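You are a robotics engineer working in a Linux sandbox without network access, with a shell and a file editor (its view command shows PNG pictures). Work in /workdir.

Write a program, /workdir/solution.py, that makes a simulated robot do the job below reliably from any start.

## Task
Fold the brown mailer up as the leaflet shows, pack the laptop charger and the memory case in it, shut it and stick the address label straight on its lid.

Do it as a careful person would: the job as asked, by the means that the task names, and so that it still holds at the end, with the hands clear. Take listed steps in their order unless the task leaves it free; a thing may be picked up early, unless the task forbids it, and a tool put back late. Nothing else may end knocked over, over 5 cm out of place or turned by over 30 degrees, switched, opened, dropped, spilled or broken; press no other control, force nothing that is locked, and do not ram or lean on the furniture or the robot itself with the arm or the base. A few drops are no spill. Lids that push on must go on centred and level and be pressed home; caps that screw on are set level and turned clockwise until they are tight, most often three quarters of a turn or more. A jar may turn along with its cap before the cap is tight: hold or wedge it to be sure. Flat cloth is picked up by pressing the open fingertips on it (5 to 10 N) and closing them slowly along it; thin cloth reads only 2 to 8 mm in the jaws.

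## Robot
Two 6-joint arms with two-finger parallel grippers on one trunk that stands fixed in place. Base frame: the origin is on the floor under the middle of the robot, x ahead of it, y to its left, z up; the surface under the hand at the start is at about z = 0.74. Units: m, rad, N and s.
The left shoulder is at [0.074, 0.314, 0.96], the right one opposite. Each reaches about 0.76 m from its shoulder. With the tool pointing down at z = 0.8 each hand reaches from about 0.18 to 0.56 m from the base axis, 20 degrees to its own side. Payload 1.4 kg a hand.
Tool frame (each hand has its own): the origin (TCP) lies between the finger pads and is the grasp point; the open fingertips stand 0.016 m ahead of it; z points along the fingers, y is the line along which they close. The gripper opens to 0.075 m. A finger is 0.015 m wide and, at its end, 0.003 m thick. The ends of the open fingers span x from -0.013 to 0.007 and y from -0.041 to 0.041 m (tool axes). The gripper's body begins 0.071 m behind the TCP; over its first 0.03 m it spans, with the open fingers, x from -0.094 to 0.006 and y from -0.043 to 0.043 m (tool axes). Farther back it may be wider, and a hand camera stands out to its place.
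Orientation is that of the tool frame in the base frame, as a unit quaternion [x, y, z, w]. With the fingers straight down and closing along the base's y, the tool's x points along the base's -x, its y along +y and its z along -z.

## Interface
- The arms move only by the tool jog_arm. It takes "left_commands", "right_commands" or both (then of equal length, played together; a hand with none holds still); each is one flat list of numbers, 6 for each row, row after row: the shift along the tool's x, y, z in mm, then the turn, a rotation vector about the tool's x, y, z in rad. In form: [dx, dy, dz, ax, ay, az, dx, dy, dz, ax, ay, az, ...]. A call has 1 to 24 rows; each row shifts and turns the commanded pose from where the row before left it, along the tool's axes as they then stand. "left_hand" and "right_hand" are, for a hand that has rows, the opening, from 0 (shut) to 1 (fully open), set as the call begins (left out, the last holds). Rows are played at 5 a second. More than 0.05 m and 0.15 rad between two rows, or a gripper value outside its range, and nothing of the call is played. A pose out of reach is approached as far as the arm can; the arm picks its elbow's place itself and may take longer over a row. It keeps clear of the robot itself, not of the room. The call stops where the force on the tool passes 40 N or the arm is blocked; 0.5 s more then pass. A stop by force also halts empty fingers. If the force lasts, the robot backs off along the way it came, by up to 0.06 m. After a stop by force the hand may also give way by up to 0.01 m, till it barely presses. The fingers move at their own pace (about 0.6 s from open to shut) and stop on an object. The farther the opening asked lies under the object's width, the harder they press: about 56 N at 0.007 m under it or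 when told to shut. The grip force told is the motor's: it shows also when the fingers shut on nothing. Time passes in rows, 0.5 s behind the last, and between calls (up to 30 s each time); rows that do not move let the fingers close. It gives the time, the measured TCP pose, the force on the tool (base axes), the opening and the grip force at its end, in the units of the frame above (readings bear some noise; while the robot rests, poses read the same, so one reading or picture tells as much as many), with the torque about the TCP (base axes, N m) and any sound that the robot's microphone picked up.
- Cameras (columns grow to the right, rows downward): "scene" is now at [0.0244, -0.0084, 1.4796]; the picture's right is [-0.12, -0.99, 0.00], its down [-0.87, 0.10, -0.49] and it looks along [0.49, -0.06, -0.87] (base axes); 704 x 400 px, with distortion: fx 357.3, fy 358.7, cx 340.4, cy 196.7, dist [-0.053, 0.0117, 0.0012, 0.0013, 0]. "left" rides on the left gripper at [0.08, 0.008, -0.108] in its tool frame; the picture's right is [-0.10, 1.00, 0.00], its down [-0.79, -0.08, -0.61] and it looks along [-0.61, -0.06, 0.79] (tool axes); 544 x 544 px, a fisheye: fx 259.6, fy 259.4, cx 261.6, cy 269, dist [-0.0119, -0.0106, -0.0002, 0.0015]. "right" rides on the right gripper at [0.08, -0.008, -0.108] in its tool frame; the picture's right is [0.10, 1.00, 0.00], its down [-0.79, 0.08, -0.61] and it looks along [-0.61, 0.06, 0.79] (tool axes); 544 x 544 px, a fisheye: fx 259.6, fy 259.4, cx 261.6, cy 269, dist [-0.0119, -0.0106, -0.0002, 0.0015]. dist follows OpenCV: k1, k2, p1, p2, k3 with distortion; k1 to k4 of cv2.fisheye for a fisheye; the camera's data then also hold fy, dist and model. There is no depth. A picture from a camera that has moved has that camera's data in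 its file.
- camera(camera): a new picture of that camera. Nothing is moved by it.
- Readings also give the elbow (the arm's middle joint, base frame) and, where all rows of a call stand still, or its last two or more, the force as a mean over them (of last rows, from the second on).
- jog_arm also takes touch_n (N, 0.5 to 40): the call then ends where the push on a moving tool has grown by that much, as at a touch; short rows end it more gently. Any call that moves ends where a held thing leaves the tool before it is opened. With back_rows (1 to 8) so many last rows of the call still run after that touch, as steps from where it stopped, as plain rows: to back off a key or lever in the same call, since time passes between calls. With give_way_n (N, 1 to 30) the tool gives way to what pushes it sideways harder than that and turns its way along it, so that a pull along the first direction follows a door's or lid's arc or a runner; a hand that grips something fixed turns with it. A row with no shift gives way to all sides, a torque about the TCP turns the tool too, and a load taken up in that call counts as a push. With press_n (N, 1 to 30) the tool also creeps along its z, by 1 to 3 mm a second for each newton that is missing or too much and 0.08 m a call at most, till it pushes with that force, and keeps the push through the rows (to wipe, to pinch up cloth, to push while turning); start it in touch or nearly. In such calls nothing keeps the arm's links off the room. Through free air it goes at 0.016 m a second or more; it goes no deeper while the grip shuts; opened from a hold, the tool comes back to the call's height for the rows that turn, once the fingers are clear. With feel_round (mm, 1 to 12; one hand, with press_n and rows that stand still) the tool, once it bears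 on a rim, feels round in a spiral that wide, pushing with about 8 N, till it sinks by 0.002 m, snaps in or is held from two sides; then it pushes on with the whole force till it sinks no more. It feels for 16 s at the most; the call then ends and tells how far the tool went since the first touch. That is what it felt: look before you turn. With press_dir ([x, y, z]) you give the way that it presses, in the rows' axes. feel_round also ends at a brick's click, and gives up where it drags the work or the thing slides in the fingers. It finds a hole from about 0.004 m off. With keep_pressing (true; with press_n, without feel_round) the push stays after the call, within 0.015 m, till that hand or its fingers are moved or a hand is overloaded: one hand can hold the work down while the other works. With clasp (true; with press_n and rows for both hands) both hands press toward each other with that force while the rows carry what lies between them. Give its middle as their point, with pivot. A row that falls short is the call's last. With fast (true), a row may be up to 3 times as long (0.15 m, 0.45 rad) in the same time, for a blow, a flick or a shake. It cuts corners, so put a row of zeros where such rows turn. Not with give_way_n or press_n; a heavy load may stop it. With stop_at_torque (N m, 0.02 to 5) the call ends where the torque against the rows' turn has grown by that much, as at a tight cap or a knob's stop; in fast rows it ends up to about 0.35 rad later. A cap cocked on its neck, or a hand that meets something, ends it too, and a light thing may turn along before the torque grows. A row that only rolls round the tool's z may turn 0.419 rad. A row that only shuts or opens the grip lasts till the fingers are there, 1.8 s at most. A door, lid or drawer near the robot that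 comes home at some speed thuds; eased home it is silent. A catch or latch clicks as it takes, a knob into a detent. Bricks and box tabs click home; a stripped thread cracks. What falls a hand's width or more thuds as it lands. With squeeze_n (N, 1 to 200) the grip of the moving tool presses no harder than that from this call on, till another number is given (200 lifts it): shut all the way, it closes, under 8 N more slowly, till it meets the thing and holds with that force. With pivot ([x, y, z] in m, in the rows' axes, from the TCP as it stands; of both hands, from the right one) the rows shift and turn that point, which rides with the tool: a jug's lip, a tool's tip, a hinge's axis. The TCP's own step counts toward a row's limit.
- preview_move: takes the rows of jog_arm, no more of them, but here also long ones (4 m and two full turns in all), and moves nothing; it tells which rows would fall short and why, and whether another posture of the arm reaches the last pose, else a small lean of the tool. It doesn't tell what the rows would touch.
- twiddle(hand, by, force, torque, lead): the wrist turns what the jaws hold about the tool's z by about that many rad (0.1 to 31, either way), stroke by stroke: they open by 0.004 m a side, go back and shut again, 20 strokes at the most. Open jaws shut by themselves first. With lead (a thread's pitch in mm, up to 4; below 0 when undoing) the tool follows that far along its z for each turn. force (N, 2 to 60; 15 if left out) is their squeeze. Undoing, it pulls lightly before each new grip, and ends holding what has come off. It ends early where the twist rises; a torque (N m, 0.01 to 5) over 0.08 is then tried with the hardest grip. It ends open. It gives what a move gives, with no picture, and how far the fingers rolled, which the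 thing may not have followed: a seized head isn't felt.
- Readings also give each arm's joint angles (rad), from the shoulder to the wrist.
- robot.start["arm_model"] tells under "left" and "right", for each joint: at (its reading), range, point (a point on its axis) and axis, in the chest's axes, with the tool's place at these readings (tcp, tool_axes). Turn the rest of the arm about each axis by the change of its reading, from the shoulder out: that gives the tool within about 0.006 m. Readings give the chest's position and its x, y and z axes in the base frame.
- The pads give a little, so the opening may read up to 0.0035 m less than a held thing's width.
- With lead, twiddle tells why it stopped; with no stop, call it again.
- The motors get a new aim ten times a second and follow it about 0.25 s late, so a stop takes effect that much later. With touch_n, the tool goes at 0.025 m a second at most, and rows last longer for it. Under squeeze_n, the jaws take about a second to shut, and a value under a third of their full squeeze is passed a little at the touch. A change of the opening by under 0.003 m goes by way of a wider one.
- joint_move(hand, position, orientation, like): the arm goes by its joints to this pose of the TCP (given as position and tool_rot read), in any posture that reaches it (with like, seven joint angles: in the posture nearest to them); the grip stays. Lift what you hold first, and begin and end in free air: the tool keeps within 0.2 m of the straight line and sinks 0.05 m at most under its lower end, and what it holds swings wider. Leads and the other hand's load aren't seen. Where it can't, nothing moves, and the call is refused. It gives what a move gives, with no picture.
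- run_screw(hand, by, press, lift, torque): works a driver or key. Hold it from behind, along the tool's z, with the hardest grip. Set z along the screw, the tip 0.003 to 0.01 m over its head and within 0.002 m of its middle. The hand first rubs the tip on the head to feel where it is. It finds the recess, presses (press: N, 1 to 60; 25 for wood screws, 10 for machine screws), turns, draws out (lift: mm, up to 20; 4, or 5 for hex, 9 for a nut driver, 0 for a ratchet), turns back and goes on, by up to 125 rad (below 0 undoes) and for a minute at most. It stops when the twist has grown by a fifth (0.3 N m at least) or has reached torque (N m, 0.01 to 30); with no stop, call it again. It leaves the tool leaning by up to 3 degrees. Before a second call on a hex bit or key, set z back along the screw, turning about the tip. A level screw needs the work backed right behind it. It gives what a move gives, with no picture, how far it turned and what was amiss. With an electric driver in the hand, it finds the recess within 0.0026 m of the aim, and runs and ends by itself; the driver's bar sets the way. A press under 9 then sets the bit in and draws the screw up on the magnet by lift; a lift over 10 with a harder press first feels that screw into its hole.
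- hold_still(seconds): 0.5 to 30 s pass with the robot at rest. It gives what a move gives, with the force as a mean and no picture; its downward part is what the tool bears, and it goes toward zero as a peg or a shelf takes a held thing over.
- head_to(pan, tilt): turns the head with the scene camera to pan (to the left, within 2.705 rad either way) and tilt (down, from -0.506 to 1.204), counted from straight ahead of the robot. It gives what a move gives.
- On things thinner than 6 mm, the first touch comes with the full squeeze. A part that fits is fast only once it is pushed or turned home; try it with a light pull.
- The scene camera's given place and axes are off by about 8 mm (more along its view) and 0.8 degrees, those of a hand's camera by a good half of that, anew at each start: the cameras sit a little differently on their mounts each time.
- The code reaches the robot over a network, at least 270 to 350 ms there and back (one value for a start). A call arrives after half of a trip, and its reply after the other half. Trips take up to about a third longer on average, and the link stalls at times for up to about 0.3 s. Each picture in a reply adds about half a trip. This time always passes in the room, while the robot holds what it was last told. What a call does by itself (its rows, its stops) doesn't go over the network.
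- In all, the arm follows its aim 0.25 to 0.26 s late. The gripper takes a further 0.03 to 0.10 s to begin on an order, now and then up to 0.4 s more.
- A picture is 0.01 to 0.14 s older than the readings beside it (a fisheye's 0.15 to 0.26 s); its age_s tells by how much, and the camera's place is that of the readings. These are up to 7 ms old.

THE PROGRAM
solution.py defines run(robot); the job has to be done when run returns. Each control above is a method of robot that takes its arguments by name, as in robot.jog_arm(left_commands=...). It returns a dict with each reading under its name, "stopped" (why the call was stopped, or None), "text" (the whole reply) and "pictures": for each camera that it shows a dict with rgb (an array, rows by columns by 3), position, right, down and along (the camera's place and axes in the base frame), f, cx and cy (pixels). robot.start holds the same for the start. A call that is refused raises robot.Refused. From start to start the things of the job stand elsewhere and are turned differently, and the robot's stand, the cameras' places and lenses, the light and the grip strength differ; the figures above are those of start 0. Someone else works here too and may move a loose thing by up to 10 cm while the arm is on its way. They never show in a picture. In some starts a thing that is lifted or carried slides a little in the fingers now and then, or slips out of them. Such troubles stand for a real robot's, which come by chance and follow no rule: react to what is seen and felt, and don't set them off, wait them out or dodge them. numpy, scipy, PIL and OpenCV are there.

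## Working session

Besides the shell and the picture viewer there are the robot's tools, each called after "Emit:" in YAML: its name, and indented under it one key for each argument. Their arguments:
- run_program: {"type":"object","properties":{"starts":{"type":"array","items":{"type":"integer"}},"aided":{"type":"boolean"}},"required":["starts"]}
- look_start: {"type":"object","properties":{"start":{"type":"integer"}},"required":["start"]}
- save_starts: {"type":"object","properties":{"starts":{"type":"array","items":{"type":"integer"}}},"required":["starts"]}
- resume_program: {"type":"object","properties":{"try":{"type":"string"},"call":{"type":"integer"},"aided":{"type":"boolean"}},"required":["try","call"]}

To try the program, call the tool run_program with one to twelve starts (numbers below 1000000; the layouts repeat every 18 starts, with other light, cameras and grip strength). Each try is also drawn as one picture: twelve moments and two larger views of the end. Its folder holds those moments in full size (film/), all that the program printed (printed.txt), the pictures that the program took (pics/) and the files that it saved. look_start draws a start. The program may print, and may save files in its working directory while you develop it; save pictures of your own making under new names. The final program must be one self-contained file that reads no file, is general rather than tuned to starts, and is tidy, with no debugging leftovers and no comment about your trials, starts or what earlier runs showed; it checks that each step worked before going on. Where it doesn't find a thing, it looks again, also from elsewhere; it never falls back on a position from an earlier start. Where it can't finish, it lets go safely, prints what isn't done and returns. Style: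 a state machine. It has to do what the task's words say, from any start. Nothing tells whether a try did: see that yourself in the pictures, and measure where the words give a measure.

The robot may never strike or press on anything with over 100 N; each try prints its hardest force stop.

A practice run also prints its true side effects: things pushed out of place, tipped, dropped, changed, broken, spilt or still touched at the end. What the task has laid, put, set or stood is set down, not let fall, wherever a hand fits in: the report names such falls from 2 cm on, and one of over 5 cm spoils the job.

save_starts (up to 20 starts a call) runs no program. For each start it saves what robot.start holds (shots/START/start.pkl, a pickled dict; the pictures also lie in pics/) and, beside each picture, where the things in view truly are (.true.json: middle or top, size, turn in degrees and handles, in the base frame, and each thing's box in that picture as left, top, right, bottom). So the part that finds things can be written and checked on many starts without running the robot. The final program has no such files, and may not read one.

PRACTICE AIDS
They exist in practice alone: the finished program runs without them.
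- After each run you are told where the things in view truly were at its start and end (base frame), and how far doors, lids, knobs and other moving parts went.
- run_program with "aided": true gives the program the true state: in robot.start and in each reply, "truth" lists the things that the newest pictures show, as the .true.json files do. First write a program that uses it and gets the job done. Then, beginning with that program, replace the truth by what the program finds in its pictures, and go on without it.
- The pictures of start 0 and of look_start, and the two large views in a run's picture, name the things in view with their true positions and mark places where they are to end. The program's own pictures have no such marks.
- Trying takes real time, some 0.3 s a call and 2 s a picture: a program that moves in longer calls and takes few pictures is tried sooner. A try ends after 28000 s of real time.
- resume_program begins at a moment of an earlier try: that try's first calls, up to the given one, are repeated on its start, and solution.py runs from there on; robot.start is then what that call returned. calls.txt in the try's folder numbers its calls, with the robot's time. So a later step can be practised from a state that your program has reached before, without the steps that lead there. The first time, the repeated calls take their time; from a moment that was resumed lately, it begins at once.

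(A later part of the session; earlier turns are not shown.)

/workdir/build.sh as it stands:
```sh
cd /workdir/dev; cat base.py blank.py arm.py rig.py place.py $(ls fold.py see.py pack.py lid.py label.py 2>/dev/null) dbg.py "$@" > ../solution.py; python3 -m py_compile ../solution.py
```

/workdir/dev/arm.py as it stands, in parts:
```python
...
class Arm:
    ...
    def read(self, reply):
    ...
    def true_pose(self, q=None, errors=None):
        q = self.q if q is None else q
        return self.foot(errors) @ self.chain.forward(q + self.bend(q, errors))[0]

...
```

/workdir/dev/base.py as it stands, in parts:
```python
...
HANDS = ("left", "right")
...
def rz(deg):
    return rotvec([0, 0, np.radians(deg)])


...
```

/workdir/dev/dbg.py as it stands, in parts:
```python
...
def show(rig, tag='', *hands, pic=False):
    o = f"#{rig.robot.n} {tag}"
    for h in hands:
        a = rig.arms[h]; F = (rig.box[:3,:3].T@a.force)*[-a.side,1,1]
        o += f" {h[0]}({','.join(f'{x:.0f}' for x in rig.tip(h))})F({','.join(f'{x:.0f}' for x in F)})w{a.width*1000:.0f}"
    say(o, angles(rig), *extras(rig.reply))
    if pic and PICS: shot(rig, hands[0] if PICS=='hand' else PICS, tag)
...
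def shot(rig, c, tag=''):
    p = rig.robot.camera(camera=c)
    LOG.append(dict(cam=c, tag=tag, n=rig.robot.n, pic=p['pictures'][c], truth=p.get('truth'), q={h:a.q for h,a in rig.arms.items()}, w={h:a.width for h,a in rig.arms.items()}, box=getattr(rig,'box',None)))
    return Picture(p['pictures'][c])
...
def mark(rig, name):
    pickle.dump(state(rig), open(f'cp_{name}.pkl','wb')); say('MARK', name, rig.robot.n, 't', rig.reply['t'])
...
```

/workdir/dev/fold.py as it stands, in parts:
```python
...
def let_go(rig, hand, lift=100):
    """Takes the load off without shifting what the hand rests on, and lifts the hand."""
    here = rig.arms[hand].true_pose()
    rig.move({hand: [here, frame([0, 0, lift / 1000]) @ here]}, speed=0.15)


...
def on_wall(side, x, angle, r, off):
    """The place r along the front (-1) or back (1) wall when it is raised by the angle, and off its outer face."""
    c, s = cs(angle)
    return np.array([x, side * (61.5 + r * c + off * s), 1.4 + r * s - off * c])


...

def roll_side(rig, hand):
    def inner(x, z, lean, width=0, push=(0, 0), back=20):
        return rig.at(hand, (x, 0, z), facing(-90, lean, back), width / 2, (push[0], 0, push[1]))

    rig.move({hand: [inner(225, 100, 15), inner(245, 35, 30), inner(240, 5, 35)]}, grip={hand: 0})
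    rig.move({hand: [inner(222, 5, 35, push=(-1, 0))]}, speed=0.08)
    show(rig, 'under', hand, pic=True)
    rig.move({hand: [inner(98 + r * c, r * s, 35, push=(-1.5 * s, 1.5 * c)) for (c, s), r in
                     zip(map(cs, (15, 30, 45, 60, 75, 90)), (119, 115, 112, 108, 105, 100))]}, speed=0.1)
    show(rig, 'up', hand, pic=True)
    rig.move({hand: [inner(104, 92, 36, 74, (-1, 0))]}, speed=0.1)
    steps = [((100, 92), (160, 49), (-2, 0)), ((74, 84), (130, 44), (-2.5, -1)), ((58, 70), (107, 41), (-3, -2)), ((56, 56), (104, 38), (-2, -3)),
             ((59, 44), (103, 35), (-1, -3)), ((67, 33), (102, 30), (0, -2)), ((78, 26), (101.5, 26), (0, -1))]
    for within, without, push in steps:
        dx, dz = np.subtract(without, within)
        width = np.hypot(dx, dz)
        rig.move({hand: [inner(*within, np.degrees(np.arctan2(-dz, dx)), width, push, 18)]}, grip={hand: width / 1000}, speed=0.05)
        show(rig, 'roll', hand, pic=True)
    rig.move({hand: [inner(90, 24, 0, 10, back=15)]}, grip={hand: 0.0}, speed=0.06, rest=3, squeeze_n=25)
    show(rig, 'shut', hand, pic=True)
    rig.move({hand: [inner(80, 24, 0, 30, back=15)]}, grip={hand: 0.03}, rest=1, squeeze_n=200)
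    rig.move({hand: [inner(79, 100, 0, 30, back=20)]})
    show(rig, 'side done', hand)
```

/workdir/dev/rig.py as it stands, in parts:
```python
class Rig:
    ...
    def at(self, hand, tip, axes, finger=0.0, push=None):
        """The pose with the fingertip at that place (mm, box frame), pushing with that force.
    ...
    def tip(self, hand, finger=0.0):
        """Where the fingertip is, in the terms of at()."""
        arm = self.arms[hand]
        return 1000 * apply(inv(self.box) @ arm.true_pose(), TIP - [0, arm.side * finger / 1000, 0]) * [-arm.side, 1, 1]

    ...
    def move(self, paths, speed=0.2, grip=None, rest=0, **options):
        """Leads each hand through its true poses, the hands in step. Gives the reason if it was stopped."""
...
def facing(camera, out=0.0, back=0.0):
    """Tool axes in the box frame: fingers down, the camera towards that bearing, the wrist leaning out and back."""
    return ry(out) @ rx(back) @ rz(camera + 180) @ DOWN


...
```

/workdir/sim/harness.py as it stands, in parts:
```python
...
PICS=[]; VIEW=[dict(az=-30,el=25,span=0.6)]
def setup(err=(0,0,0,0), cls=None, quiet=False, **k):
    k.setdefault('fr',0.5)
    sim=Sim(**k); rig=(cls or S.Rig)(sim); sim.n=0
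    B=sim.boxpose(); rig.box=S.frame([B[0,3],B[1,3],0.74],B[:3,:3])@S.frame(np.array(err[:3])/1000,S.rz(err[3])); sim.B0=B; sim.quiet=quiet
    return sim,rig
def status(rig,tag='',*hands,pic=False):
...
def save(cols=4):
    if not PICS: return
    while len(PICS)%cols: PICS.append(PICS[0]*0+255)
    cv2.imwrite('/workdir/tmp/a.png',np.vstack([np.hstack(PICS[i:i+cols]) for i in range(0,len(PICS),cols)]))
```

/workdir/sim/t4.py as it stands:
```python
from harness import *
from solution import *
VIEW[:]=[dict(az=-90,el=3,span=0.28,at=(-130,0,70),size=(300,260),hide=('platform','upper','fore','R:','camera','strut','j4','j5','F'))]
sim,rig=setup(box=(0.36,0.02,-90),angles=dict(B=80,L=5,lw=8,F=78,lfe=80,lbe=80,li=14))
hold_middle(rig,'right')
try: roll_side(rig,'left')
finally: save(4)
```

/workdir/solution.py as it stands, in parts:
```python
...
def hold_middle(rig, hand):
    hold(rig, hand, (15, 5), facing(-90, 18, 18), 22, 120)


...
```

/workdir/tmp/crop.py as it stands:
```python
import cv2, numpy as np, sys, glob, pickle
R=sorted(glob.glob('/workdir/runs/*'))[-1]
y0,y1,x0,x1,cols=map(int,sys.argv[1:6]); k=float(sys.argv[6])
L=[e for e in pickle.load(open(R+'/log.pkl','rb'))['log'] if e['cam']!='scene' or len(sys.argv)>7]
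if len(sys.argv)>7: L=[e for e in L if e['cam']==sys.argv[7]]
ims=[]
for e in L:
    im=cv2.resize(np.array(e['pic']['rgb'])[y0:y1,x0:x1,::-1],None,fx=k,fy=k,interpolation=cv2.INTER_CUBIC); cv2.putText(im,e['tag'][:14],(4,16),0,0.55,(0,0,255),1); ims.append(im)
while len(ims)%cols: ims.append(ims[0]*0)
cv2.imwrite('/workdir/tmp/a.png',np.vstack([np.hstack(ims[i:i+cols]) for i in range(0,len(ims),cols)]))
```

```bash
cd /workdir && cat dev/blank.py
```

```text
# ---------------------------------------------------------------- the mailer
# Box frame: origin on the table under the middle of the base, x to the right, y to the lid.
CARD = 0.0028
RIM = [(0, 302), (66, 302), (78, 297), (83, 285), (83, 245), (87.3, 244), (87.3, 237), (142, 221), (142, 178),
       (132, 162), (120, 146), (108, 134), (97, 128), (90, 126), (95, 123), (128, 121), (153, 107), (153, 66),
       (161, 63), (161, 59), (230, 56.6), (230, -56.6), (161, -59), (161, -63), (153, -66), (153, -107),
       (128, -121), (95, -124.5), (11, -124.5), (8, -116), (0, -113.5)]
OUTLINE = np.array(RIM + [(-x, y) for x, y in RIM[-2:0:-1]]) / 1000
CREASES = [((-90, 61.5), (90, 61.5)), ((-90, -61.5), (90, -61.5)), ((-85, 124.3), (85, 124.3)),
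           ((-80, 244), (80, 244))]
SLOTS = []
for _s in (-1, 1):
    CREASES += [((_s * 95, 68), (_s * 95, 120)), ((_s * 95, -68), (_s * 95, -120)),
                ((_s * 87.3, 132), (_s * 87.3, 232)), ((_s * 164.7, -55), (_s * 164.7, 55))]
    SLOTS += [((_s * 91.7, 22), (_s * 91.7, 43)), ((_s * 91.7, -43), (_s * 91.7, -22))]
EDGE, CREASE, SLOT = range(3)


def dots(a, b, step):
    """Points along a line in the plane, and the line's left-hand normal."""
    a, b = np.asarray(a, float), np.asarray(b, float)
    n = int(np.linalg.norm(b - a) / step)
    t = (np.arange(n)[:, None] + 0.5) / max(n, 1)
    d = unit(b - a)
    return a + t * (b - a), np.tile([-d[1], d[0]], (n, 1))


def blank_marks():
    """Points, normals and kinds of all that marks the flat blank."""
    lines = [(a, b, EDGE) for a, b in zip(OUTLINE, np.roll(OUTLINE, -1, 0))]
    lines += [(np.array(a) / 1000, np.array(b) / 1000, kind)
              for group, kind in ((CREASES, CREASE), (SLOTS, SLOT)) for a, b in group]
    P, N, K = [], [], []
    for a, b, kind in lines:
        p, n = dots(a, b, 0.006)
        P += list(p)
        N += list(n)
        K += [kind] * len(p)
    return np.c_[P, np.full(len(P), CARD)], np.c_[N, np.zeros(len(N))], np.array(K)


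def sample(image, uv):
    uv = uv.astype(np.float32)
    return cv2.remap(image, uv[..., 0], uv[..., 1], cv2.INTER_LINEAR)


def channels(rgb):
    """Brownness and brightness (both logarithmic), and where the picture is too dark to be card or table."""
    smooth = cv2.GaussianBlur(rgb.astype(np.float32), (0, 0), 0.8) + 4
    logs = np.log(smooth)
    dark = (smooth[..., 0] < 0.45 * np.percentile(smooth[..., 0], 85)).astype(np.uint8)
    dark = cv2.dilate(cv2.morphologyEx(dark, cv2.MORPH_OPEN, np.ones((5, 5))), np.ones((7, 7)))
    return logs[..., 0] - 0.5 * (logs[..., 1] + logs[..., 2]), logs.mean(2), dark.astype(np.float32)


def peak(score):
    """Place (between samples) and height of each row's maximum; nothing where it lies at the row's end."""
    j = score.argmax(1)
    inner = (j > 0) & (j < score.shape[1] - 1)
    j = np.clip(j, 1, score.shape[1] - 2)
    a, b, c = (score[np.arange(len(j)), j + k] for k in (-1, 0, 1))
    return j + np.clip(0.5 * (a - c) / np.minimum(a - 2 * b + c, -1e-9), -1, 1), b * inner


def robust_fit(residual, n, prior, floor, rounds=6):
    """Gauss-Newton with Cauchy weights. Gives the parameters, their information matrix and the residuals."""
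    x = np.zeros(n)
    for _ in range(rounds):
        r = residual(x)
        J = np.array([(residual(x + 1e-5 * e) - r) / 1e-5 for e in np.eye(n)]).T
        sigma = max(floor, 1.3 * np.median(np.abs(r)))
        w = 1 / (sigma ** 2 + r ** 2)
        H = J.T @ (J * w[:, None])
        x = x - np.linalg.solve(H + np.diag(prior), J.T @ (w * r) + prior * x)
    return x, H, residual(x)


def fit_blank(picture, camera, reaches=(0.03, 0.025, 0.018, 0.012, 0.008, 0.005, 0.004, 0.003)):
    """Refines the camera's pose in the box frame on the flat blank. Gives it, its information and the share seen."""
    P0, N, K = blank_marks()
    brown, bright, dark = channels(picture.rgb)
    for reach in reaches:
        P = P0.copy()
        P[(K == EDGE) & (((camera[:3, 3] - P) * N).sum(1) > 0), 2] = 0.0005
        s = np.arange(-reach - 0.003, reach + 0.0031, 0.0005)
        uv = picture.project(P[:, None] + s[:, None] * N[:, None], camera)
        clear = picture.inside(uv, 6) & (sample(dark, uv) < 0.01)
        c, b = sample(brown, uv), sample(bright, uv)
        scores = [c[:, 3:-9] - c[:, 9:-3], (b[:, :-12] + b[:, 12:]) / 2 - b[:, 6:-6],
                  (c[:, :-12] + c[:, 12:]) / 2 - c[:, 6:-6]]
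        score = np.choose(K[:, None], scores) * (clear[:, :-12] & clear[:, 12:])
        at, height = peak(cv2.GaussianBlur(score, (5, 1), 1))
        shown = clear[:, len(s) // 2]
        use = (height > 0.02) & shown & ((K == EDGE) | (reach < 0.01))
        if use.sum() < 30:
            return camera, np.zeros((6, 6)), 0.0
        A, n = P[use], N[use]
        seen = picture.project(A + (s[6] + 0.0005 * at[use, None]) * n, camera)
        t = picture.project(A + 1e-3 * np.cross(n, [0, 0, 1]), camera) - picture.project(A, camera)
        across = np.c_[-t[:, 1], t[:, 0]] / np.linalg.norm(t, axis=1)[:, None]
        x, H, r = robust_fit(lambda x: ((picture.project(A, camera @ twist(x)) - seen) * across).sum(1),
                             6, np.array([3e4] * 3 + [3e2] * 3), 0.5, 4)
        camera = camera @ twist(x)
    return camera, H, float((np.abs(r) < 1.0).sum() / max(shown.sum(), 150))


def find_blank(picture):
    """The blank's pose on the table, from a picture that shows it whole, and how well it matched."""
    step = 0.004
    xs, ys = np.arange(0.0, 0.8, step), np.arange(-0.5, 0.5, step)
    view, valid = picture.top_view(frame([0, 0, TABLE]), xs, ys)
    brown, _, dark = channels(view)
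    valid = valid & (dark == 0)
    brown = cv2.GaussianBlur(brown, (0, 0), 1.0)
    grad = [np.clip(cv2.Sobel(brown, cv2.CV_32F, *d) * valid, -0.25, 0.25).astype(np.float32)
            for d in ((1, 0), (0, 1))]
    best = (-np.inf, None)
    for yaw in range(-180, 180, 3):
        shape = np.zeros((181, 181), np.uint8)
        cv2.fillPoly(shape, [np.round((OUTLINE @ rz(yaw)[:2, :2].T / step + 90) * 16).astype(np.int32)], 255, shift=4)
        shape = cv2.GaussianBlur(shape.astype(np.float32) / 255, (0, 0), 1.0)
        score = sum(cv2.filter2D(g, -1, cv2.Sobel(shape, cv2.CV_32F, *d), borderType=cv2.BORDER_CONSTANT)
                    for g, d in zip(grad, ((1, 0), (0, 1))))
        row, col = np.unravel_index(score.argmax(), score.shape)
        if score[row, col] > best[0]:
            best = (score[row, col], frame([xs[col], ys[row], TABLE], rz(yaw)))
    return best[1], best[0]
```

```bash
cd /workdir && ls runs/037_start16 runs/037_start16/film; cat runs/037_start16/out.txt; cat runs/038_start16/out.txt
```

```text
runs/037_start16:
calls.txt
cp_ears.pkl
film
film.png
log.pkl
out.txt
pics
printed.txt
solution.py

runs/037_start16/film:
00_197s.png
01_208s.png
02_219s.png
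03_237s.png
04_252s.png
05_266s.png
06_288s.png
07_305s.png
08_316s.png
09_334s.png
10_344s.png
11_344s.png
#143 hold r(15,2,1)F(6,-2,25)w0 B=79 F=82 L=-9 |360,11,-96
#144 behind l(140,83,18)F(1,4,0)w0 B=79 F=82 L=-9 li=15 lw=20 |360,11,-96
#145 back ear l(57,45,27)F(1,-1,1)w0 B=67 F=82 L=-9 lbe=153 lw=20 |360,11,-96
#147 ahead l(142,-91,16)F(1,-1,2)w0 B=67 F=82 lbe=82 li=15 |360,11,-96
#148 front ear l(56,-41,21)F(0,3,-1)w0 B=67 F=76 lbe=82 lfe=156 li=15 |360,11,-96
#149 ears done l(149,-22,98)F(1,-4,-1)w0 B=67 F=76 lbe=82 lfe=84 li=15 lw=20 |360,11,-96
#150  B=67 F=76 lbe=82 lfe=84 li=15 lw=20 |360,11,-96
MARK ears 150 t 315.7
#152 under l(226,-4,4)F(4,1,-1)w0 B=67 F=76 lbe=82 lfe=84 li=15 |360,11,-96
#154 up l(95,-1,102)F(2,-2,0)w0 B=67 F=76 lbe=86 lfe=88 li=27 lo=83 lt=8 lw=20 |360,11,-96
#157 roll l(126,-1,71)F(1,1,-1)w73 B=67 F=76 lbe=89 lfe=89 li=18 lo=90 lt=3 lw=20 |360,11,-96
#159 roll l(103,-2,64)F(4,1,2)w68 B=67 F=75 lbe=110 lfe=129 li=32 lo=98 lt=14 lw=20 |360,11,-96
#161 roll l(77,-1,60)F(3,-0,3)w58 B=65 F=72 lbe=128 lfe=143 li=35 lo=102 lt=34 lw=20 |361,11,-96
#163 roll l(72,1,55)F(3,-3,5)w51 B=65 F=68 lbe=125 lfe=134 li=51 lo=102 lt=33 lw=20 |361,11,-96
#165 roll l(70,2,55)F(4,-3,11)w46 B=64 F=66 lbe=125 lfe=134 li=65 lo=103 lt=26 lw=20 |361,11,-96
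#167 roll l(72,3,60)F(5,-7,17)w37 B=65 F=66 lbe=125 lfe=133 li=68 lo=103 lt=24 lw=20 |361,11,-96
#169 roll l(75,6,64)F(3,-7,22)w26 B=65 F=65 lbe=129 lfe=135 li=69 lo=104 lt=22 lw=20 |361,11,-96
#171 shut l(77,7,64)F(3,-6,20)w21 B=65 F=64 lbe=129 lfe=134 li=69 lo=104 lt=22 lw=20 |361,11,-96
#174 side done l(95,2,98)F(2,-3,-1)w30 B=63 F=65 lbe=86 lfe=86 li=41 lo=82 lt=18 lw=20 |361,11,-96
#175  B=63 F=65 lbe=86 lfe=86 li=41 lo=82 lt=18 lw=20 |361,11,-96
#151 behind l(76,99,41)F(-0,-3,1)w0 B=67 F=76 L=-9 lbe=82 lfe=84 lw=20 |360,11,-96
#152 push80 l(76,75,46)F(0,-1,0)w0 B=82 F=76 L=-9 lbe=82 lfe=84 lw=20 |360,11,-96
#153 off l(74,96,40)F(-1,-10,2)w0 B=80 F=76 L=-9 lbe=82 lfe=84 lw=20 |360,11,-96
#154 push90 l(76,70,46)F(-1,-2,-1)w0 B=87 F=76 L=-10 lbe=82 lfe=84 lw=20 |360,11,-96
#155 off l(76,96,37)F(-2,-4,1)w0 B=80 F=76 L=-10 lbe=82 lfe=84 lw=20 |360,11,-96
#156 push95 l(76,68,40)F(-1,-0,-2)w0 B=88 F=76 L=-12 lbe=82 lfe=84 lw=20 |360,12,-96
#157 off l(74,97,39)F(0,-3,0)w0 B=80 F=76 L=-10 lbe=82 lfe=84 lw=20 |360,12,-96
#158 push100 l(76,65,38)F(0,7,-1)w0 B=88 F=76 L=-12 lbe=82 lfe=84 lw=20 |360,12,-95
#159 off l(75,101,43)F(-1,-2,2)w0 B=80 F=76 L=-10 lbe=82 lfe=84 lw=20 |360,12,-95
```

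View /workdir/start0/pics/000_scene.png

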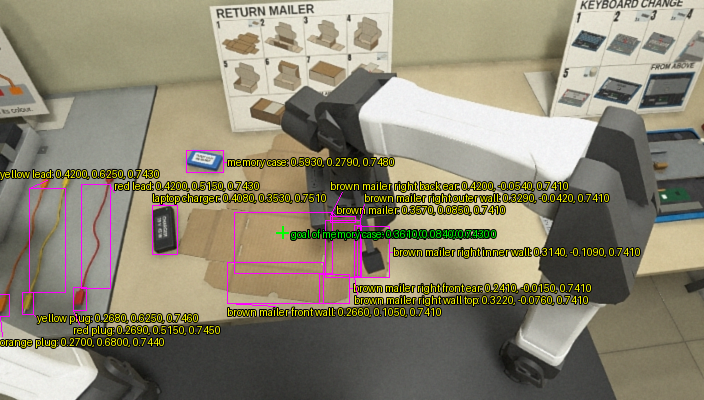

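```bash
cd /workdir && python3 - <<'EOF'
s=open('dev/fold.py').read()
i=s.index('def roll_side')
s=s[:i]+'''def straighten_walls(rig, hand):
    """Turning the ears leaves both walls leaning out; a push sets them up again."""
    def behind(tip, lean, yaw, roll, push=None):
        return rig.at(hand, tip, rz(yaw) @ facing(-90, lean) @ rz(roll), push=push)

    def ahead(tip, push=None):
        return rig.at(hand, tip, facing(-150, 10, 5), push=push)

    clear = ahead(on_wall(-1, 76, 55, 56, 16))
    rig.move({hand: [ahead((110, -90, 100)), ahead((80, -114, 80)), clear]}, grip={hand: 0})
    rig.move({hand: [ahead(on_wall(-1, 76, 92, 45, 6), (0, 2, 0))]}, speed=0.08, rest=3)
    show(rig, 'front up', hand, pic=True)
    rig.move({hand: [ahead((76, -90, 48)), ahead((90, -90, 100))]})
    way = [rig.at(hand, (190, 100, 110), facing(-60, 30)), behind((160, 130, 60), 58, -5, 5), behind(on_wall(1, 75, 60, 50, 12), 62, 8, 15)]
    rig.move({hand: [rig.at(hand, (190, 0, 120), facing(-90, 20))] + way})
    rig.move({hand: [behind(on_wall(1, 75, 92, 50, 6), 62, 8, 10, (0, -2, 0))]}, speed=0.08, rest=3)
    show(rig, 'back up', hand, pic=True)
    rig.move({hand: way[::-1]})
    show(rig, 'straight', hand)


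ROLL = [((92, 110), 60, 45, (-1, 0)), ((76, 104), 60, 48, (-1, -0.5)), ((63, 94), 60, 45, (-1.2, -1)), ((53, 80), 60, 36, (-1.5, -1.5)),
        ((50, 66), 57, 26, (-1.5, -2)), ((52, 51), 51, 15, (-1.5, -2)), ((57, 40), 44, 6, (-1.5, -2)), ((66, 30), 35, 0, (-1.5, -2)),
        ((77, 24), 23, 0, (-1.5, -1))]


def roll_side(rig, hand):
    def inner(x, z, lean, width=0, push=(0, 0), back=20):
        return rig.at(hand, (x, 0, z), facing(-90, lean, back), width / 2, (push[0], 0, push[1]))

    rig.move({hand: [inner(225, 100, 15), inner(245, 35, 30), inner(240, 5, 35)]}, grip={hand: 0})
    rig.move({hand: [inner(222, 5, 35, push=(-1, 0))]}, speed=0.08)
    show(rig, 'under', hand)
    arc = [(98 + r * c, r * s, (-s, c)) for (c, s), r in zip(map(cs, (15, 30, 45, 60, 75)), (119, 116, 114, 113, 112))]
    rig.move({hand: [inner(x, z, 35, push=push) for x, z, push in arc[:3]]}, speed=0.1)
    for (x, z, push), width, lean in zip(arc[3:], (30, 60), (38, 42)):
        rig.move({hand: [inner(x, z, lean, width, push)]}, grip={hand: width / 1000})
    show(rig, 'up', hand, pic=True)
    for within, width, lean, push in ROLL:
        rig.move({hand: [inner(*within, lean, width, push)]}, grip={hand: width / 1000}, speed=0.1)
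        show(rig, f'roll {within} {rig.tip(hand, width / 2)[[0, 2]]}', hand, pic=True)
    rig.move({hand: [inner(90, 22, 0, 10, (-1, 0))]}, grip={hand: 0.0}, speed=0.06, rest=3, squeeze_n=25)
    show(rig, 'shut', hand, pic=True)
    rig.move({hand: [inner(80, 24, 0, 30)]}, grip={hand: 0.03}, rest=1, squeeze_n=200)
    rig.move({hand: [inner(79, 100, 0, 30)]})
    show(rig, 'side done', hand)
'''
open('dev/fold.py','w').write(s)
EOF
cat > dev/exp8.py <<'EOF'
RESUME = '/workdir/runs/037_start16/cp_ears.pkl'; PICS='hand'
def go(rig):
    L, R = HANDS
    straighten_walls(rig, L); mark(rig, 'straight')
    roll_side(rig, L); mark(rig, 'lside')
EOF
./build.sh exp8.py && cd sim && time python3 t4.py
```

```text
  7 hold r(13,7,5)F(-0,-0,22)w-0 F=78 B=79 L=4 lfe=80 lbe=80 li=14 lw=8 BOX(-1,1,-0,-0,0,0) R:f~base:24 
 10 under l(222,0,5)F(3,2,-1)w-0 lt=3 li=17 R:f~base:24 L:f1~li:2 
 14 up l(149,1,90)F(2,1,2)w60 lo=55 lt=22 li=29 L:f1~li:1 R:f~base:24 L:f~li:1 
 15 roll (92, 110) [ 92.2 111.1] l(113,0,90)F(2,1,2)w60 lfe=83 lbe=83 lo=67 lt=29 li=32 L:f~li:1 R:f~base:24 
 16 roll (76, 104) [ 75.6 109.5] l(95,2,87)F(3,0,5)w60 lfe=86 lbe=86 lo=78 li=29 L:f~li:1 R:f~base:24 L:f~lt:2 L:pad~lt:3 
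 17 roll (63, 94) [63.2 96.1] l(84,2,75)F(3,-1,3)w60 lfe=88 lbe=88 lo=86 lt=31 li=32 L:pad~lt:3 L:f~li:1 R:f~base:24 L:f~lo:6 
 19 roll (53, 80) [54.2 81.5] l(78,2,64)F(3,-1,1)w60 lo=88 lt=42 li=39 L:f~lo:4 L:f~li:1 R:f~base:24 
 20 roll (50, 66) [50.8 68.4] l(76,1,56)F(4,-3,4)w57 lfe=92 lbe=92 lt=49 li=47 L:f~lo:3 L:f~li:2 R:f~base:24 R:bod~L:0 L:pad~lo:4 
 21 roll (52, 51) [52.6 53.6] l(77,1,47)F(4,-3,4)w51 lt=54 li=60 L:pad~lo:5 L:f~li:2 R:f~base:24 R:bod~L:1 
 23 roll (57, 40) [56.9 44.2] l(79,2,42)F(5,-3,6)w44 L=2 lt=50 li=77 L:pad~lo:7 L:f~li:3 R:f~base:24 R:bod~L:1 
 24 roll (66, 30) [65.7 38.8] l(83,2,39)F(6,-4,10)w35 lt=46 li=93 L:pad~lo:10 L:f~li:5 R:f~base:24 R:bod~L:1 L:pad~li:5 
 25 roll (77, 24) [76.6 38.2] l(88,2,38)F(3,-4,16)w26 F=80 L=-0 lt=41 li=110 L:pad~lo:20 L:f~li:13 R:f~base:24 R:bod~L:1 L:pad~li:11 
 26 shut l(91,2,38)F(1,-4,14)w21 B=81 L=-3 lfe=89 lbe=89 li=114 L:pad~lo:14 L:f~li:8 L:pad~li:13 R:bod~L:1 R:f~base:23 
 29 side done l(95,0,98)F(1,-0,-2)w30 F=78 B=79 L=5 lfe=80 lbe=80 lo=45 lt=24 li=61 L:pad~lo:28 L:f~li:15 L:pad~li:30 R:bod~L:2 R:f~base:24 
real	0m7.500s
user	0m7.340s
sys	0m0.120s
```

View /workdir/tmp/a.png

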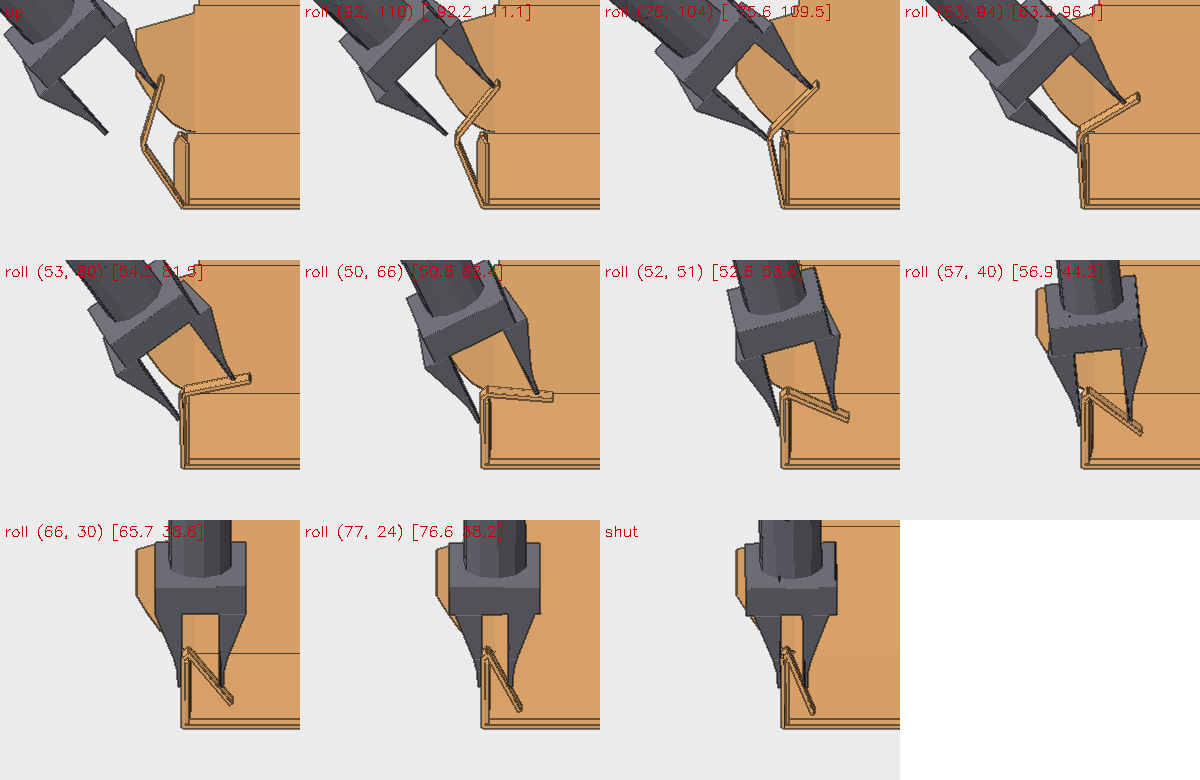

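```bash
cd /workdir/sim && cat > t5.py <<'EOF'
from harness import *
import solution as S
from solution import *
VIEW[:]=[dict(az=-90,el=0,span=0.16,at=(-80,0,50),size=(240,200),hide=('platform','upper','fore','R:','camera','strut','j4','j5','F'))]
early=S.ROLL[:5]
V={'a':[((51,50),52,12,(-1,-3)),((54,36),47,3,(-0.5,-5)),((62,25),39,-3,(-0.5,-6)),((73,18),28,-4,(-0.5,-6)),((83,15),17,-3,(-0.5,-6))],
   'b':[((50,50),53,10,(-0.5,-3)),((53,36),49,0,(0,-4)),((62,25),41,-8,(0,-5)),((73,19),30,-10,(0,-5)),((83,16),20,-10,(0,-5))],
   'c':[((51,50),52,20,(-1,-3)),((55,36),47,14,(-1,-5)),((63,25),38,10,(-1,-6)),((73,18),28,6,(-1,-7)),((83,15),17,3,(-1,-7))]}
for k in sys.argv[1]:
    S.ROLL[:]=early+V[k]
    sim,rig=setup(box=(0.36,0.02,-90),angles=dict(B=80,L=-10,lw=8,F=78,lfe=82,lbe=82,li=14))
    sh=S.show
    def f(rig,tag='',*h,pic=False):
        if tag.startswith(('roll (5','roll (6','roll (7','roll (8','shut','side')) and not tag.startswith(('roll (76','roll (63, 94','roll (53, 80')): status(rig,tag,*h,pic=pic and not tag.startswith('roll (50, 66'))
    S.show=f; print(k)
    hold_middle(rig,'right'); roll_side(rig,'left')
save(6)
EOF
python3 t5.py abc | sed 's/R:[a-z~A-Z0-9]*:[0-9]*//g'
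```

```text
a
 20 roll (50, 66) [50.5 68.2] l(76,1,56)F(4,-3,4)w57 F=78 B=78 L=-11 lfe=93 lbe=93 lo=89 lt=49 li=47 lw=8 BOX(-1,1,-0,-0,-0,-0)  L:f1~li:1 L:f~li:2 L:f~lt:2 L:pad~lt:8 L:f~lo:5 L:pad~lo:3 
 21 roll (51, 50) [52.1 50.2] l(78,1,45)F(4,-2,3)w52 lfe=89 lbe=89 lo=87 lt=54 li=64 L:pad~lo:4 L:f~li:2  
 23 roll (54, 36) [55.1 35.9] l(79,0,35)F(3,-2,5)w47 lt=49 li=84 L:f~li:4  L:pad~lo:4 L:pad~li:1 
 24 roll (62, 25) [61.8 29.9] l(81,0,31)F(4,-3,10)w39 lfe=94 lbe=94 lo=91 lt=44 li=98 L:pad~lo:8 L:f~li:5  L:pad~li:5 
 25 roll (73, 18) [72.2 29. ] l(86,1,30)F(3,-3,17)w31 lt=42 li=111 L:pad~lo:37 L:f~li:13 L:pad~li:14  
 26 roll (83, 15) [80.3 29.4] l(89,0,29)F(6,-3,19)w23 F=81 B=81 lfe=92 lbe=92 li=117 L:pad~lo:55 L:f~li:17 L:pad~li:24  L:f1~lo:4 L:f2~lo:6 
 28 shut l(92,1,29)F(0,-2,6)w17 lfe=89 lbe=89 lt=50 L:pad~lo:24 L:f~li:13 L:pad~li:23  
 30 side done l(95,0,98)F(1,-0,-2)w30 F=78 B=78 lfe=82 lbe=82 lo=45 lt=27 li=64 L:pad~lo:45 L:f~li:8 L:pad~li:28  
b
 20 roll (50, 66) [50.5 68.2] l(76,1,56)F(4,-3,4)w57 F=78 B=78 L=-11 lfe=93 lbe=93 lo=89 lt=49 li=47 lw=8 BOX(-1,1,-0,-0,-0,-0)  L:f1~li:1 L:f~li:2 L:f~lt:2 L:pad~lt:8 L:f~lo:5 L:pad~lo:3 
 22 roll (50, 50) [50.8 49.5] l(77,0,45)F(3,-2,3)w53 lfe=89 lbe=89 lo=87 lt=54 li=64 L:pad~lo:4 L:f~li:3  
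 23 roll (53, 36) [54.1 36.1] l(79,-0,36)F(3,-2,4)w49 lt=50 li=83 L:pad~lo:4 L:f~li:3  
 24 roll (62, 25) [62.5 30.3] l(83,-0,33)F(4,-3,10)w41 lfe=94 lbe=94 lo=91 lt=44 li=99 L:pad~lo:8 L:f~li:7  L:pad~li:4 
 25 roll (73, 19) [73.2 30.4] l(88,-0,33)F(6,-5,15)w33 lt=41 li=111 L:pad~lo:37 L:f~li:15  L:pad~li:15 
 26 roll (83, 16) [81.1 31.3] l(91,0,33)F(5,-4,20)w26 F=81 B=81 lfe=92 lbe=92 li=117 L:pad~lo:53 L:f~li:21 L:pad~li:20  L:f1~lo:4 L:f2~lo:4 L:pad~lt:2 
 28 shut l(93,1,33)F(1,-3,10)w16 lfe=89 lbe=89 lt=50 L:f1~lo:2 L:f2~lo:2 L:pad~lo:48 L:f~li:18 L:pad~li:20  
 31 side done l(95,0,98)F(1,-0,-2)w30 F=78 B=78 lfe=82 lbe=82 lo=45 lt=28 li=63 L:pad~lo:41 L:f~li:8 L:pad~li:28  
c
 20 roll (50, 66) [50.5 68.2] l(76,1,56)F(4,-3,4)w57 F=78 B=78 L=-11 lfe=93 lbe=93 lo=89 lt=49 li=47 lw=8 BOX(-1,1,-0,-0,-0,-0)  L:f1~li:1 L:f~li:2 L:f~lt:2 L:pad~lt:8 L:f~lo:5 L:pad~lo:3 
 21 roll (51, 50) [53.9 51.2] l(78,2,42)F(4,-2,5)w52 lfe=89 lbe=89 lo=87 lt=55 li=64 L:pad~lo:8 L:f~li:2  L:pad~li:1 
 22 roll (55, 36) [56.3 36.9] l(79,2,31)F(3,-2,6)w47 lt=50 li=83 L:pad~lo:6 L:f~li:4  L:pad~li:2 
 23 roll (63, 25) [64.  30.3] l(83,2,27)F(5,-4,12)w38 lt=47 li=98 L:pad~lo:10 L:f~li:3  L:pad~li:6 
 24 roll (73, 18) [72.5 26. ] l(86,2,24)F(6,-5,15)w30 li=109 L:pad~lo:26 L:f~li:8 L:pad~li:15  
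 25 roll (83, 15) [81.7 23.5] l(90,2,23)F(5,-5,15)w21 F=81 B=81 lo=89 li=116 L:pad~lo:46 L:f~li:12 L:pad~li:30  L:f~lo:5 
 27 shut l(93,2,22)F(2,0,-3)w15 lt=54 li=119 L:pad~lo:35 L:f~li:9 L:pad~li:25  
 30 side done l(95,0,98)F(1,-0,-2)w30 F=78 B=78 lfe=82 lbe=82 lo=45 lt=28 li=64 L:pad~lo:23 L:f~li:5 L:pad~li:28   
```

View /workdir/tmp/a.png

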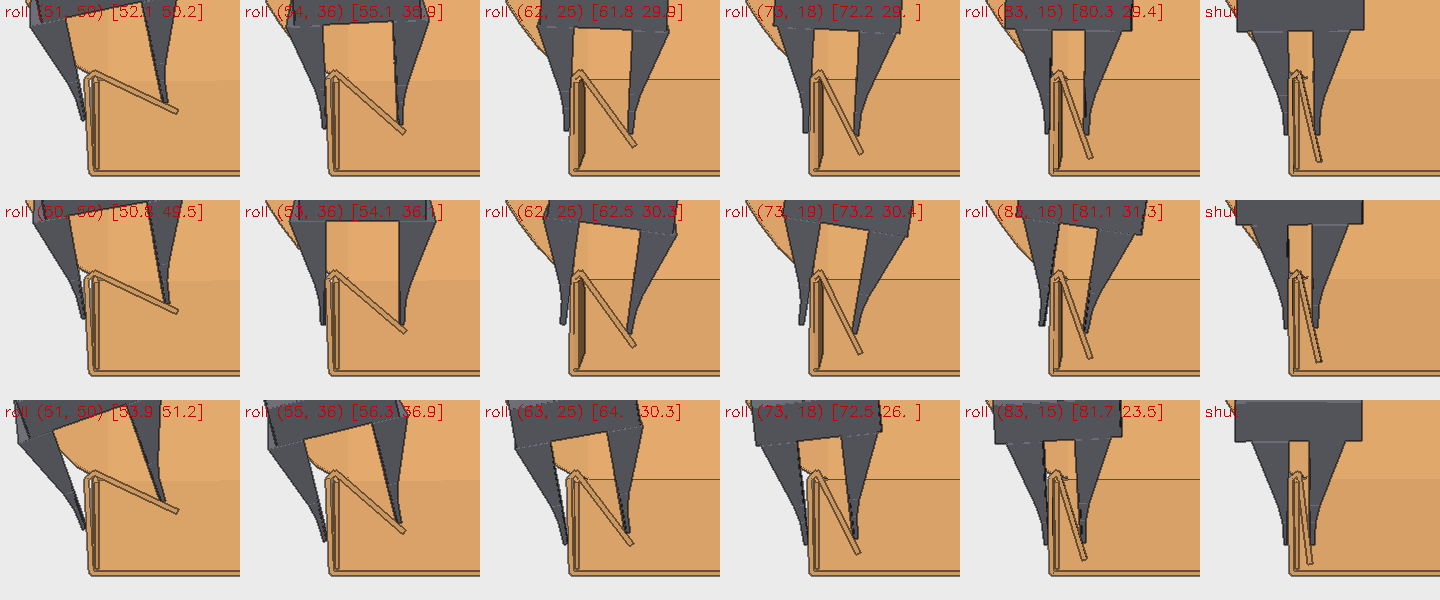

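```bash
cd /workdir && python3 - <<'EOF'
s=open('dev/fold.py').read()
s=s.replace('''((52, 51), 51, 15, (-1.5, -2)), ((57, 40), 44, 6, (-1.5, -2)), ((66, 30), 35, 0, (-1.5, -2)),
        ((77, 24), 23, 0, (-1.5, -1))]''','''((51, 50), 52, 20, (-1, -3)), ((55, 36), 47, 14, (-1, -5)), ((63, 25), 38, 10, (-1, -6)),
        ((73, 18), 28, 6, (-1, -7)), ((83, 15), 17, 3, (-1, -7))]''')
s=s.replace("inner(90, 22, 0, 10, (-1, 0))","inner(90, 16, 0, 10, (-1, -3))")
open('dev/fold.py','w').write(s)
EOF
./build.sh exp8.py
```

```text
(no output)
```

Emit:
resume_program:
  try: "037_start16"
  call: 150
  aided: true

```text
start 16: the program ran to its end; ended at 370 s after 39 calls; force stops 1, the hardest at 40 N; side effects: return box left side is still touched; return box left inner is still touched; picture: runs/039_start16/film.png
truly, at the start (base frame, m): brown mailer middle [0.334, -0.023, 0.741], turned -93.0 degrees; laptop charger middle [0.292, 0.352, 0.751], turned -82.0 degrees; brown mailer inside top [0.338, -0.023, 0.743], turned -93.0 degrees; memory case middle [0.493, 0.331, 0.748], turned -21.0 degrees; address label middle [0.476, -0.287, 0.815], turned -76.0 degrees; new keyboard middle [0.41, -0.565, 0.751], turned 0.0 degrees; retaining cap middle [0.431, -0.696, 0.767], turned -90.0 degrees; brown mailer left inner wall middle [0.345, 0.176, 0.741], turned to 0.0 degrees (shut 90.0, open 0.0); brown mailer left front ear middle [0.249, 0.104, 0.741], turned to -0.0 degrees (shut 90.0, open 0.0); brown mailer left wall top middle [0.343, 0.142, 0.741], turned to 0.0 degrees (shut 90.0, open 0.0); brown mailer left outer wall middle [0.341, 0.107, 0.741], turned to 0.0 degrees (shut 90.0, open 0.0); label feeder middle [0.501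, -0.281, 0.777], turned -76.0 degrees; steel bracket middle [0.475, -0.707, 0.765], turned -90.0 degrees; retaining cap middle [0.519, -0.696, 0.767], turned -90.0 degrees; brown mailer right inner wall middle [0.323, -0.222, 0.741], turned to 0.0 degrees (shut 90.0, open 0.0); brown mailer left back ear middle [0.432, 0.094, 0.741], turned to 0.0 degrees (shut 90.0, open 0.0)
truly, at the end (base frame, m): brown mailer middle [0.365, 0.007, 0.741], turned -97.0 degrees; laptop charger middle [0.292, 0.352, 0.751], turned -82.0 degrees; memory case middle [0.493, 0.331, 0.748], turned -21.0 degrees; address label middle [0.476, -0.287, 0.815], turned -76.0 degrees; brown mailer left wall top middle [0.377, 0.107, 0.807], turned to 35.2 degrees (shut 90.0, open 0.0); brown mailer left inner wall middle [0.374, 0.081, 0.791], turned to 95.9 degrees (shut 90.0, open 0.0); brown mailer left outer wall middle [0.377, 0.107, 0.773], turned to 86.1 degrees (shut 90.0, open 0.0); brown mailer left front ear middle [0.339, 0.107, 0.775], turned to 88.8 degrees (shut 90.0, open 0.0); brown mailer front wall middle [0.3, 0.015, 0.772], turned to 81.8 degrees (shut 90.0, open 0.0); brown mailer back wall middle [0.431, -0.001, 0.773], turned to 80.9 degrees (shut 90.0, open 0.0); brown mailer left lid wing middle [0.462, 0.105, 0.864], turned to 19.8 degrees (shut 90.0, open 0.0); brown mailer right outer wall middle [0.349, -0.122, 0.742], turned to 0.0 degrees (shut 90.0, open 0.0); brown mailer right front ear middle [0.285, -0.106, 0.771], turned to -0.7 degrees (shut 90.0, open 0.0); brown mailer right back ear middle [0.416, -0.122, 0.771], turned to -0.5 degrees (shut 90.0, open 0.0); brown mailer lid middle [0.456, -0.004, 0.86], turned to -9.9 degrees (shut 90.0, open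 0.0); brown mailer right wall top middle [0.345, -0.156, 0.742], turned to 0.7 degrees (shut 90.0, open 0.0)
truly, parts that move: brown mailer left inner wall turns from 90 (shut) to 0 (open) degrees: 0 at the start, 0 to 123.4 on the way, 95.9 at the end; brown mailer left front ear turns from 90 (shut) to 0 (open) degrees: -0 at the start, -0 to 106.8 on the way, 88.8 at the end; brown mailer left wall top turns from 90 (shut) to 0 (open) degrees: 0 at the start, -0.2 to 56.8 on the way, 35.2 at the end; brown mailer left outer wall turns from 90 (shut) to 0 (open) degrees: 0 at the start, 0 to 92.6 on the way, 86.1 at the end; brown mailer right inner wall turns from 90 (shut) to 0 (open) degrees: 0 at the start, 0 to 0 on the way, 0 at the end; brown mailer left back ear turns from 90 (shut) to 0 (open) degrees: 0 at the start, 0 to 102.3 on the way, 88.7 at the end; brown mailer front wall turns from 90 (shut) to 0 (open) degrees: 76.2 at the start, 76.2 to 92.2 on the way, 81.8 at the end; brown mailer back wall turns from 90 (shut) to 0 (open) degrees: 67 at the start, 67 to 87.3 on the way, 80.9 at the end
```

```bash
cd /workdir && cat $(ls -d runs/* | tail -1)/out.txt; python3 tmp/crop.py 120 460 100 440 6 0.7
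```

```text
#152 front up l(81,-72,44)F(1,-4,-0)w0 B=67 F=92 lbe=82 lfe=84 li=15 |361,11,-96
#157 back up l(78,70,47)F(1,7,-3)w0 B=87 F=82 L=-10 lbe=82 lfe=84 lw=20 |361,11,-96
#159 straight l(190,99,109)F(1,5,-1)w0 B=80 F=82 L=-10 lbe=82 lfe=84 lw=20 |361,12,-96
MARK straight 159 t 337.2
#161 under l(227,-1,4)F(5,-1,0)w0 B=80 F=82 L=-10 lbe=82 lfe=84 li=14 |361,12,-96
#164 up l(148,1,91)F(2,-3,3)w60 B=80 F=82 lbe=83 lfe=84 li=29 lo=63 lt=9 lw=20 |361,12,-96
#166 roll (92, 110) [ 91.6 112.7] l(113,1,91)F(2,-0,1)w60 B=79 F=81 lbe=87 lfe=88 li=28 lo=82 lt=8 lw=20 |361,12,-96
#168 roll (76, 104) [ 74.7 108.9] l(95,1,86)F(2,1,2)w60 B=79 F=81 lbe=90 lfe=90 li=28 lo=90 lt=8 lw=20 |361,12,-96
#170 roll (63, 94) [62.1 98.3] l(83,1,77)F(3,1,2)w60 B=78 F=81 lbe=94 lfe=96 li=39 lo=91 lt=15 lw=20 |361,12,-96
#172 roll (53, 80) [52.6 83.3] l(77,1,65)F(3,-3,3)w60 B=78 F=81 lbe=99 lfe=102 li=51 lo=92 lt=23 lw=20 |361,12,-96
#174 roll (50, 66) [49.1 67.8] l(75,1,55)F(2,-3,3)w57 B=78 F=81 lbe=102 lfe=107 li=66 lo=93 lt=28 lw=20 |361,12,-96
#176 roll (51, 50) [52.4 48. ] l(77,1,39)F(3,-4,2)w52 B=78 F=81 lbe=93 lfe=94 li=91 lo=91 lt=28 lw=20 |361,12,-96
#178 roll (55, 36) [56.4 29.4] l(79,-1,24)F(1,2,2)w46 B=78 F=81 lbe=89 lfe=89 li=113 lo=89 lt=25 lw=20 |361,12,-96
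#180 roll (63, 25) [63.8 22.4] l(83,-2,19)F(3,-1,4)w38 B=79 F=81 lbe=90 lfe=90 li=120 lo=90 lt=28 lw=20 |361,12,-96
#182 roll (73, 18) [72.6 18.3] l(87,-2,17)F(1,-1,9)w30 B=79 F=81 lbe=90 lfe=90 li=118 lo=90 lt=38 lw=20 |361,12,-96
#184 roll (83, 15) [83.5 15.2] l(92,-2,15)F(3,-1,7)w18 B=81 F=81 lbe=90 lfe=90 li=123 lo=90 lt=45 lw=20 |361,12,-96
#186 shut l(97,-1,14)F(4,-2,1)w9 B=82 F=82 lbe=90 lfe=90 li=123 lo=90 lt=56 lw=20 |361,12,-96
#189 side done l(88,8,55)F(1,-1,3)w30 B=81 F=82 L=-10 lbe=89 lfe=89 li=96 lo=86 lt=35 lw=20 |365,7,-97 stopped in row 3 (right hand): the force on the tool passed its limit at 40 N (the readings are from after the stop); the commanded pose is now the measured one
MARK lside 189 t 369.6
```

View /workdir/tmp/a.png

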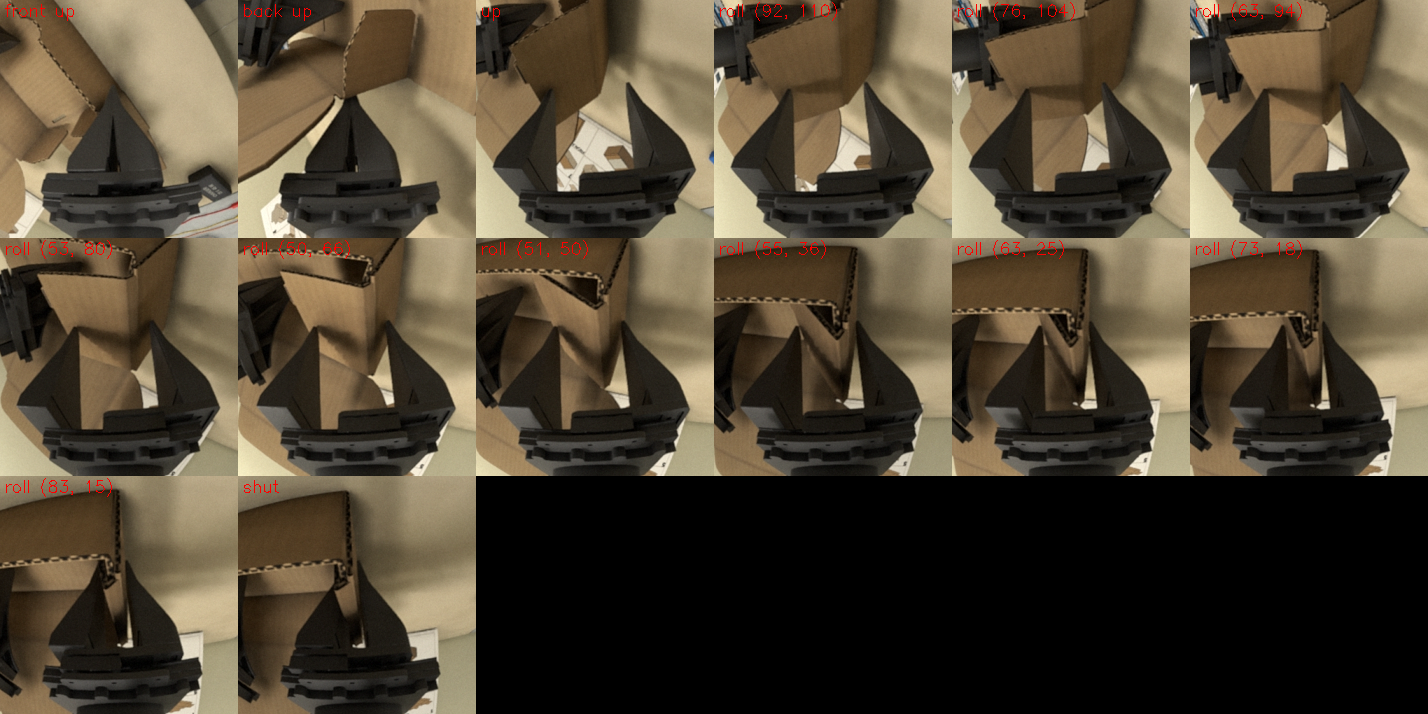

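```bash
cd /workdir && python3 - <<'EOF'
s=open('dev/fold.py').read()
i=s.index("    rig.move({hand: [inner(80, 24, 0, 30)]}")
s=s[:i]+"    mark(rig, 'pinched')\n"
s=s.replace("inner(90, 16, 0, 10, (-1, -3))]}, grip={hand: 0.0}, speed=0.06, rest=3, squeeze_n=25)","inner(90, 24, 0, 10, (-1, -1))]}, grip={hand: 0.0}, speed=0.06, rest=3, squeeze_n=12)")
s=s.replace("((73, 18), 28, 6, (-1, -7)), ((83, 15), 17, 3, (-1, -7))]","((73, 24), 28, 6, (-1, -4)), ((83, 24), 17, 3, (-1, -3))]")
open('dev/fold.py','w').write(s)
EOF
cat > dev/exp8.py <<'EOF'
RESUME = '/workdir/runs/039_start16/cp_straight.pkl'; PICS=None
def go(rig):
    L, R = HANDS
    roll_side(rig, L)
    let_go(rig, R, 60)
    for sq, forces in ((8, (8, 14, 20)), (12, (14, 20, 26)), (18, (20, 26, 32))):
        rig.move({L: [rig.arms[L].true_pose()]}, grip={L: 0}, rest=2, squeeze_n=sq); show(rig, f'sq{sq} {rig.arms[L].squeeze}', L)
        for f in forces:
            z = rig.tip(L)[2]
            rig.move({L: [rig.at(L, (95, 0, z), facing(-90, 0, 20), push=(0, 0, -f))]}, speed=0.1); show(rig, f'f{f}', L)
            if rig.tip(L)[2] < z - 6: break
    shot(rig, L, 'end')
EOF
./build.sh exp8.py
```

```text
(no output)
```

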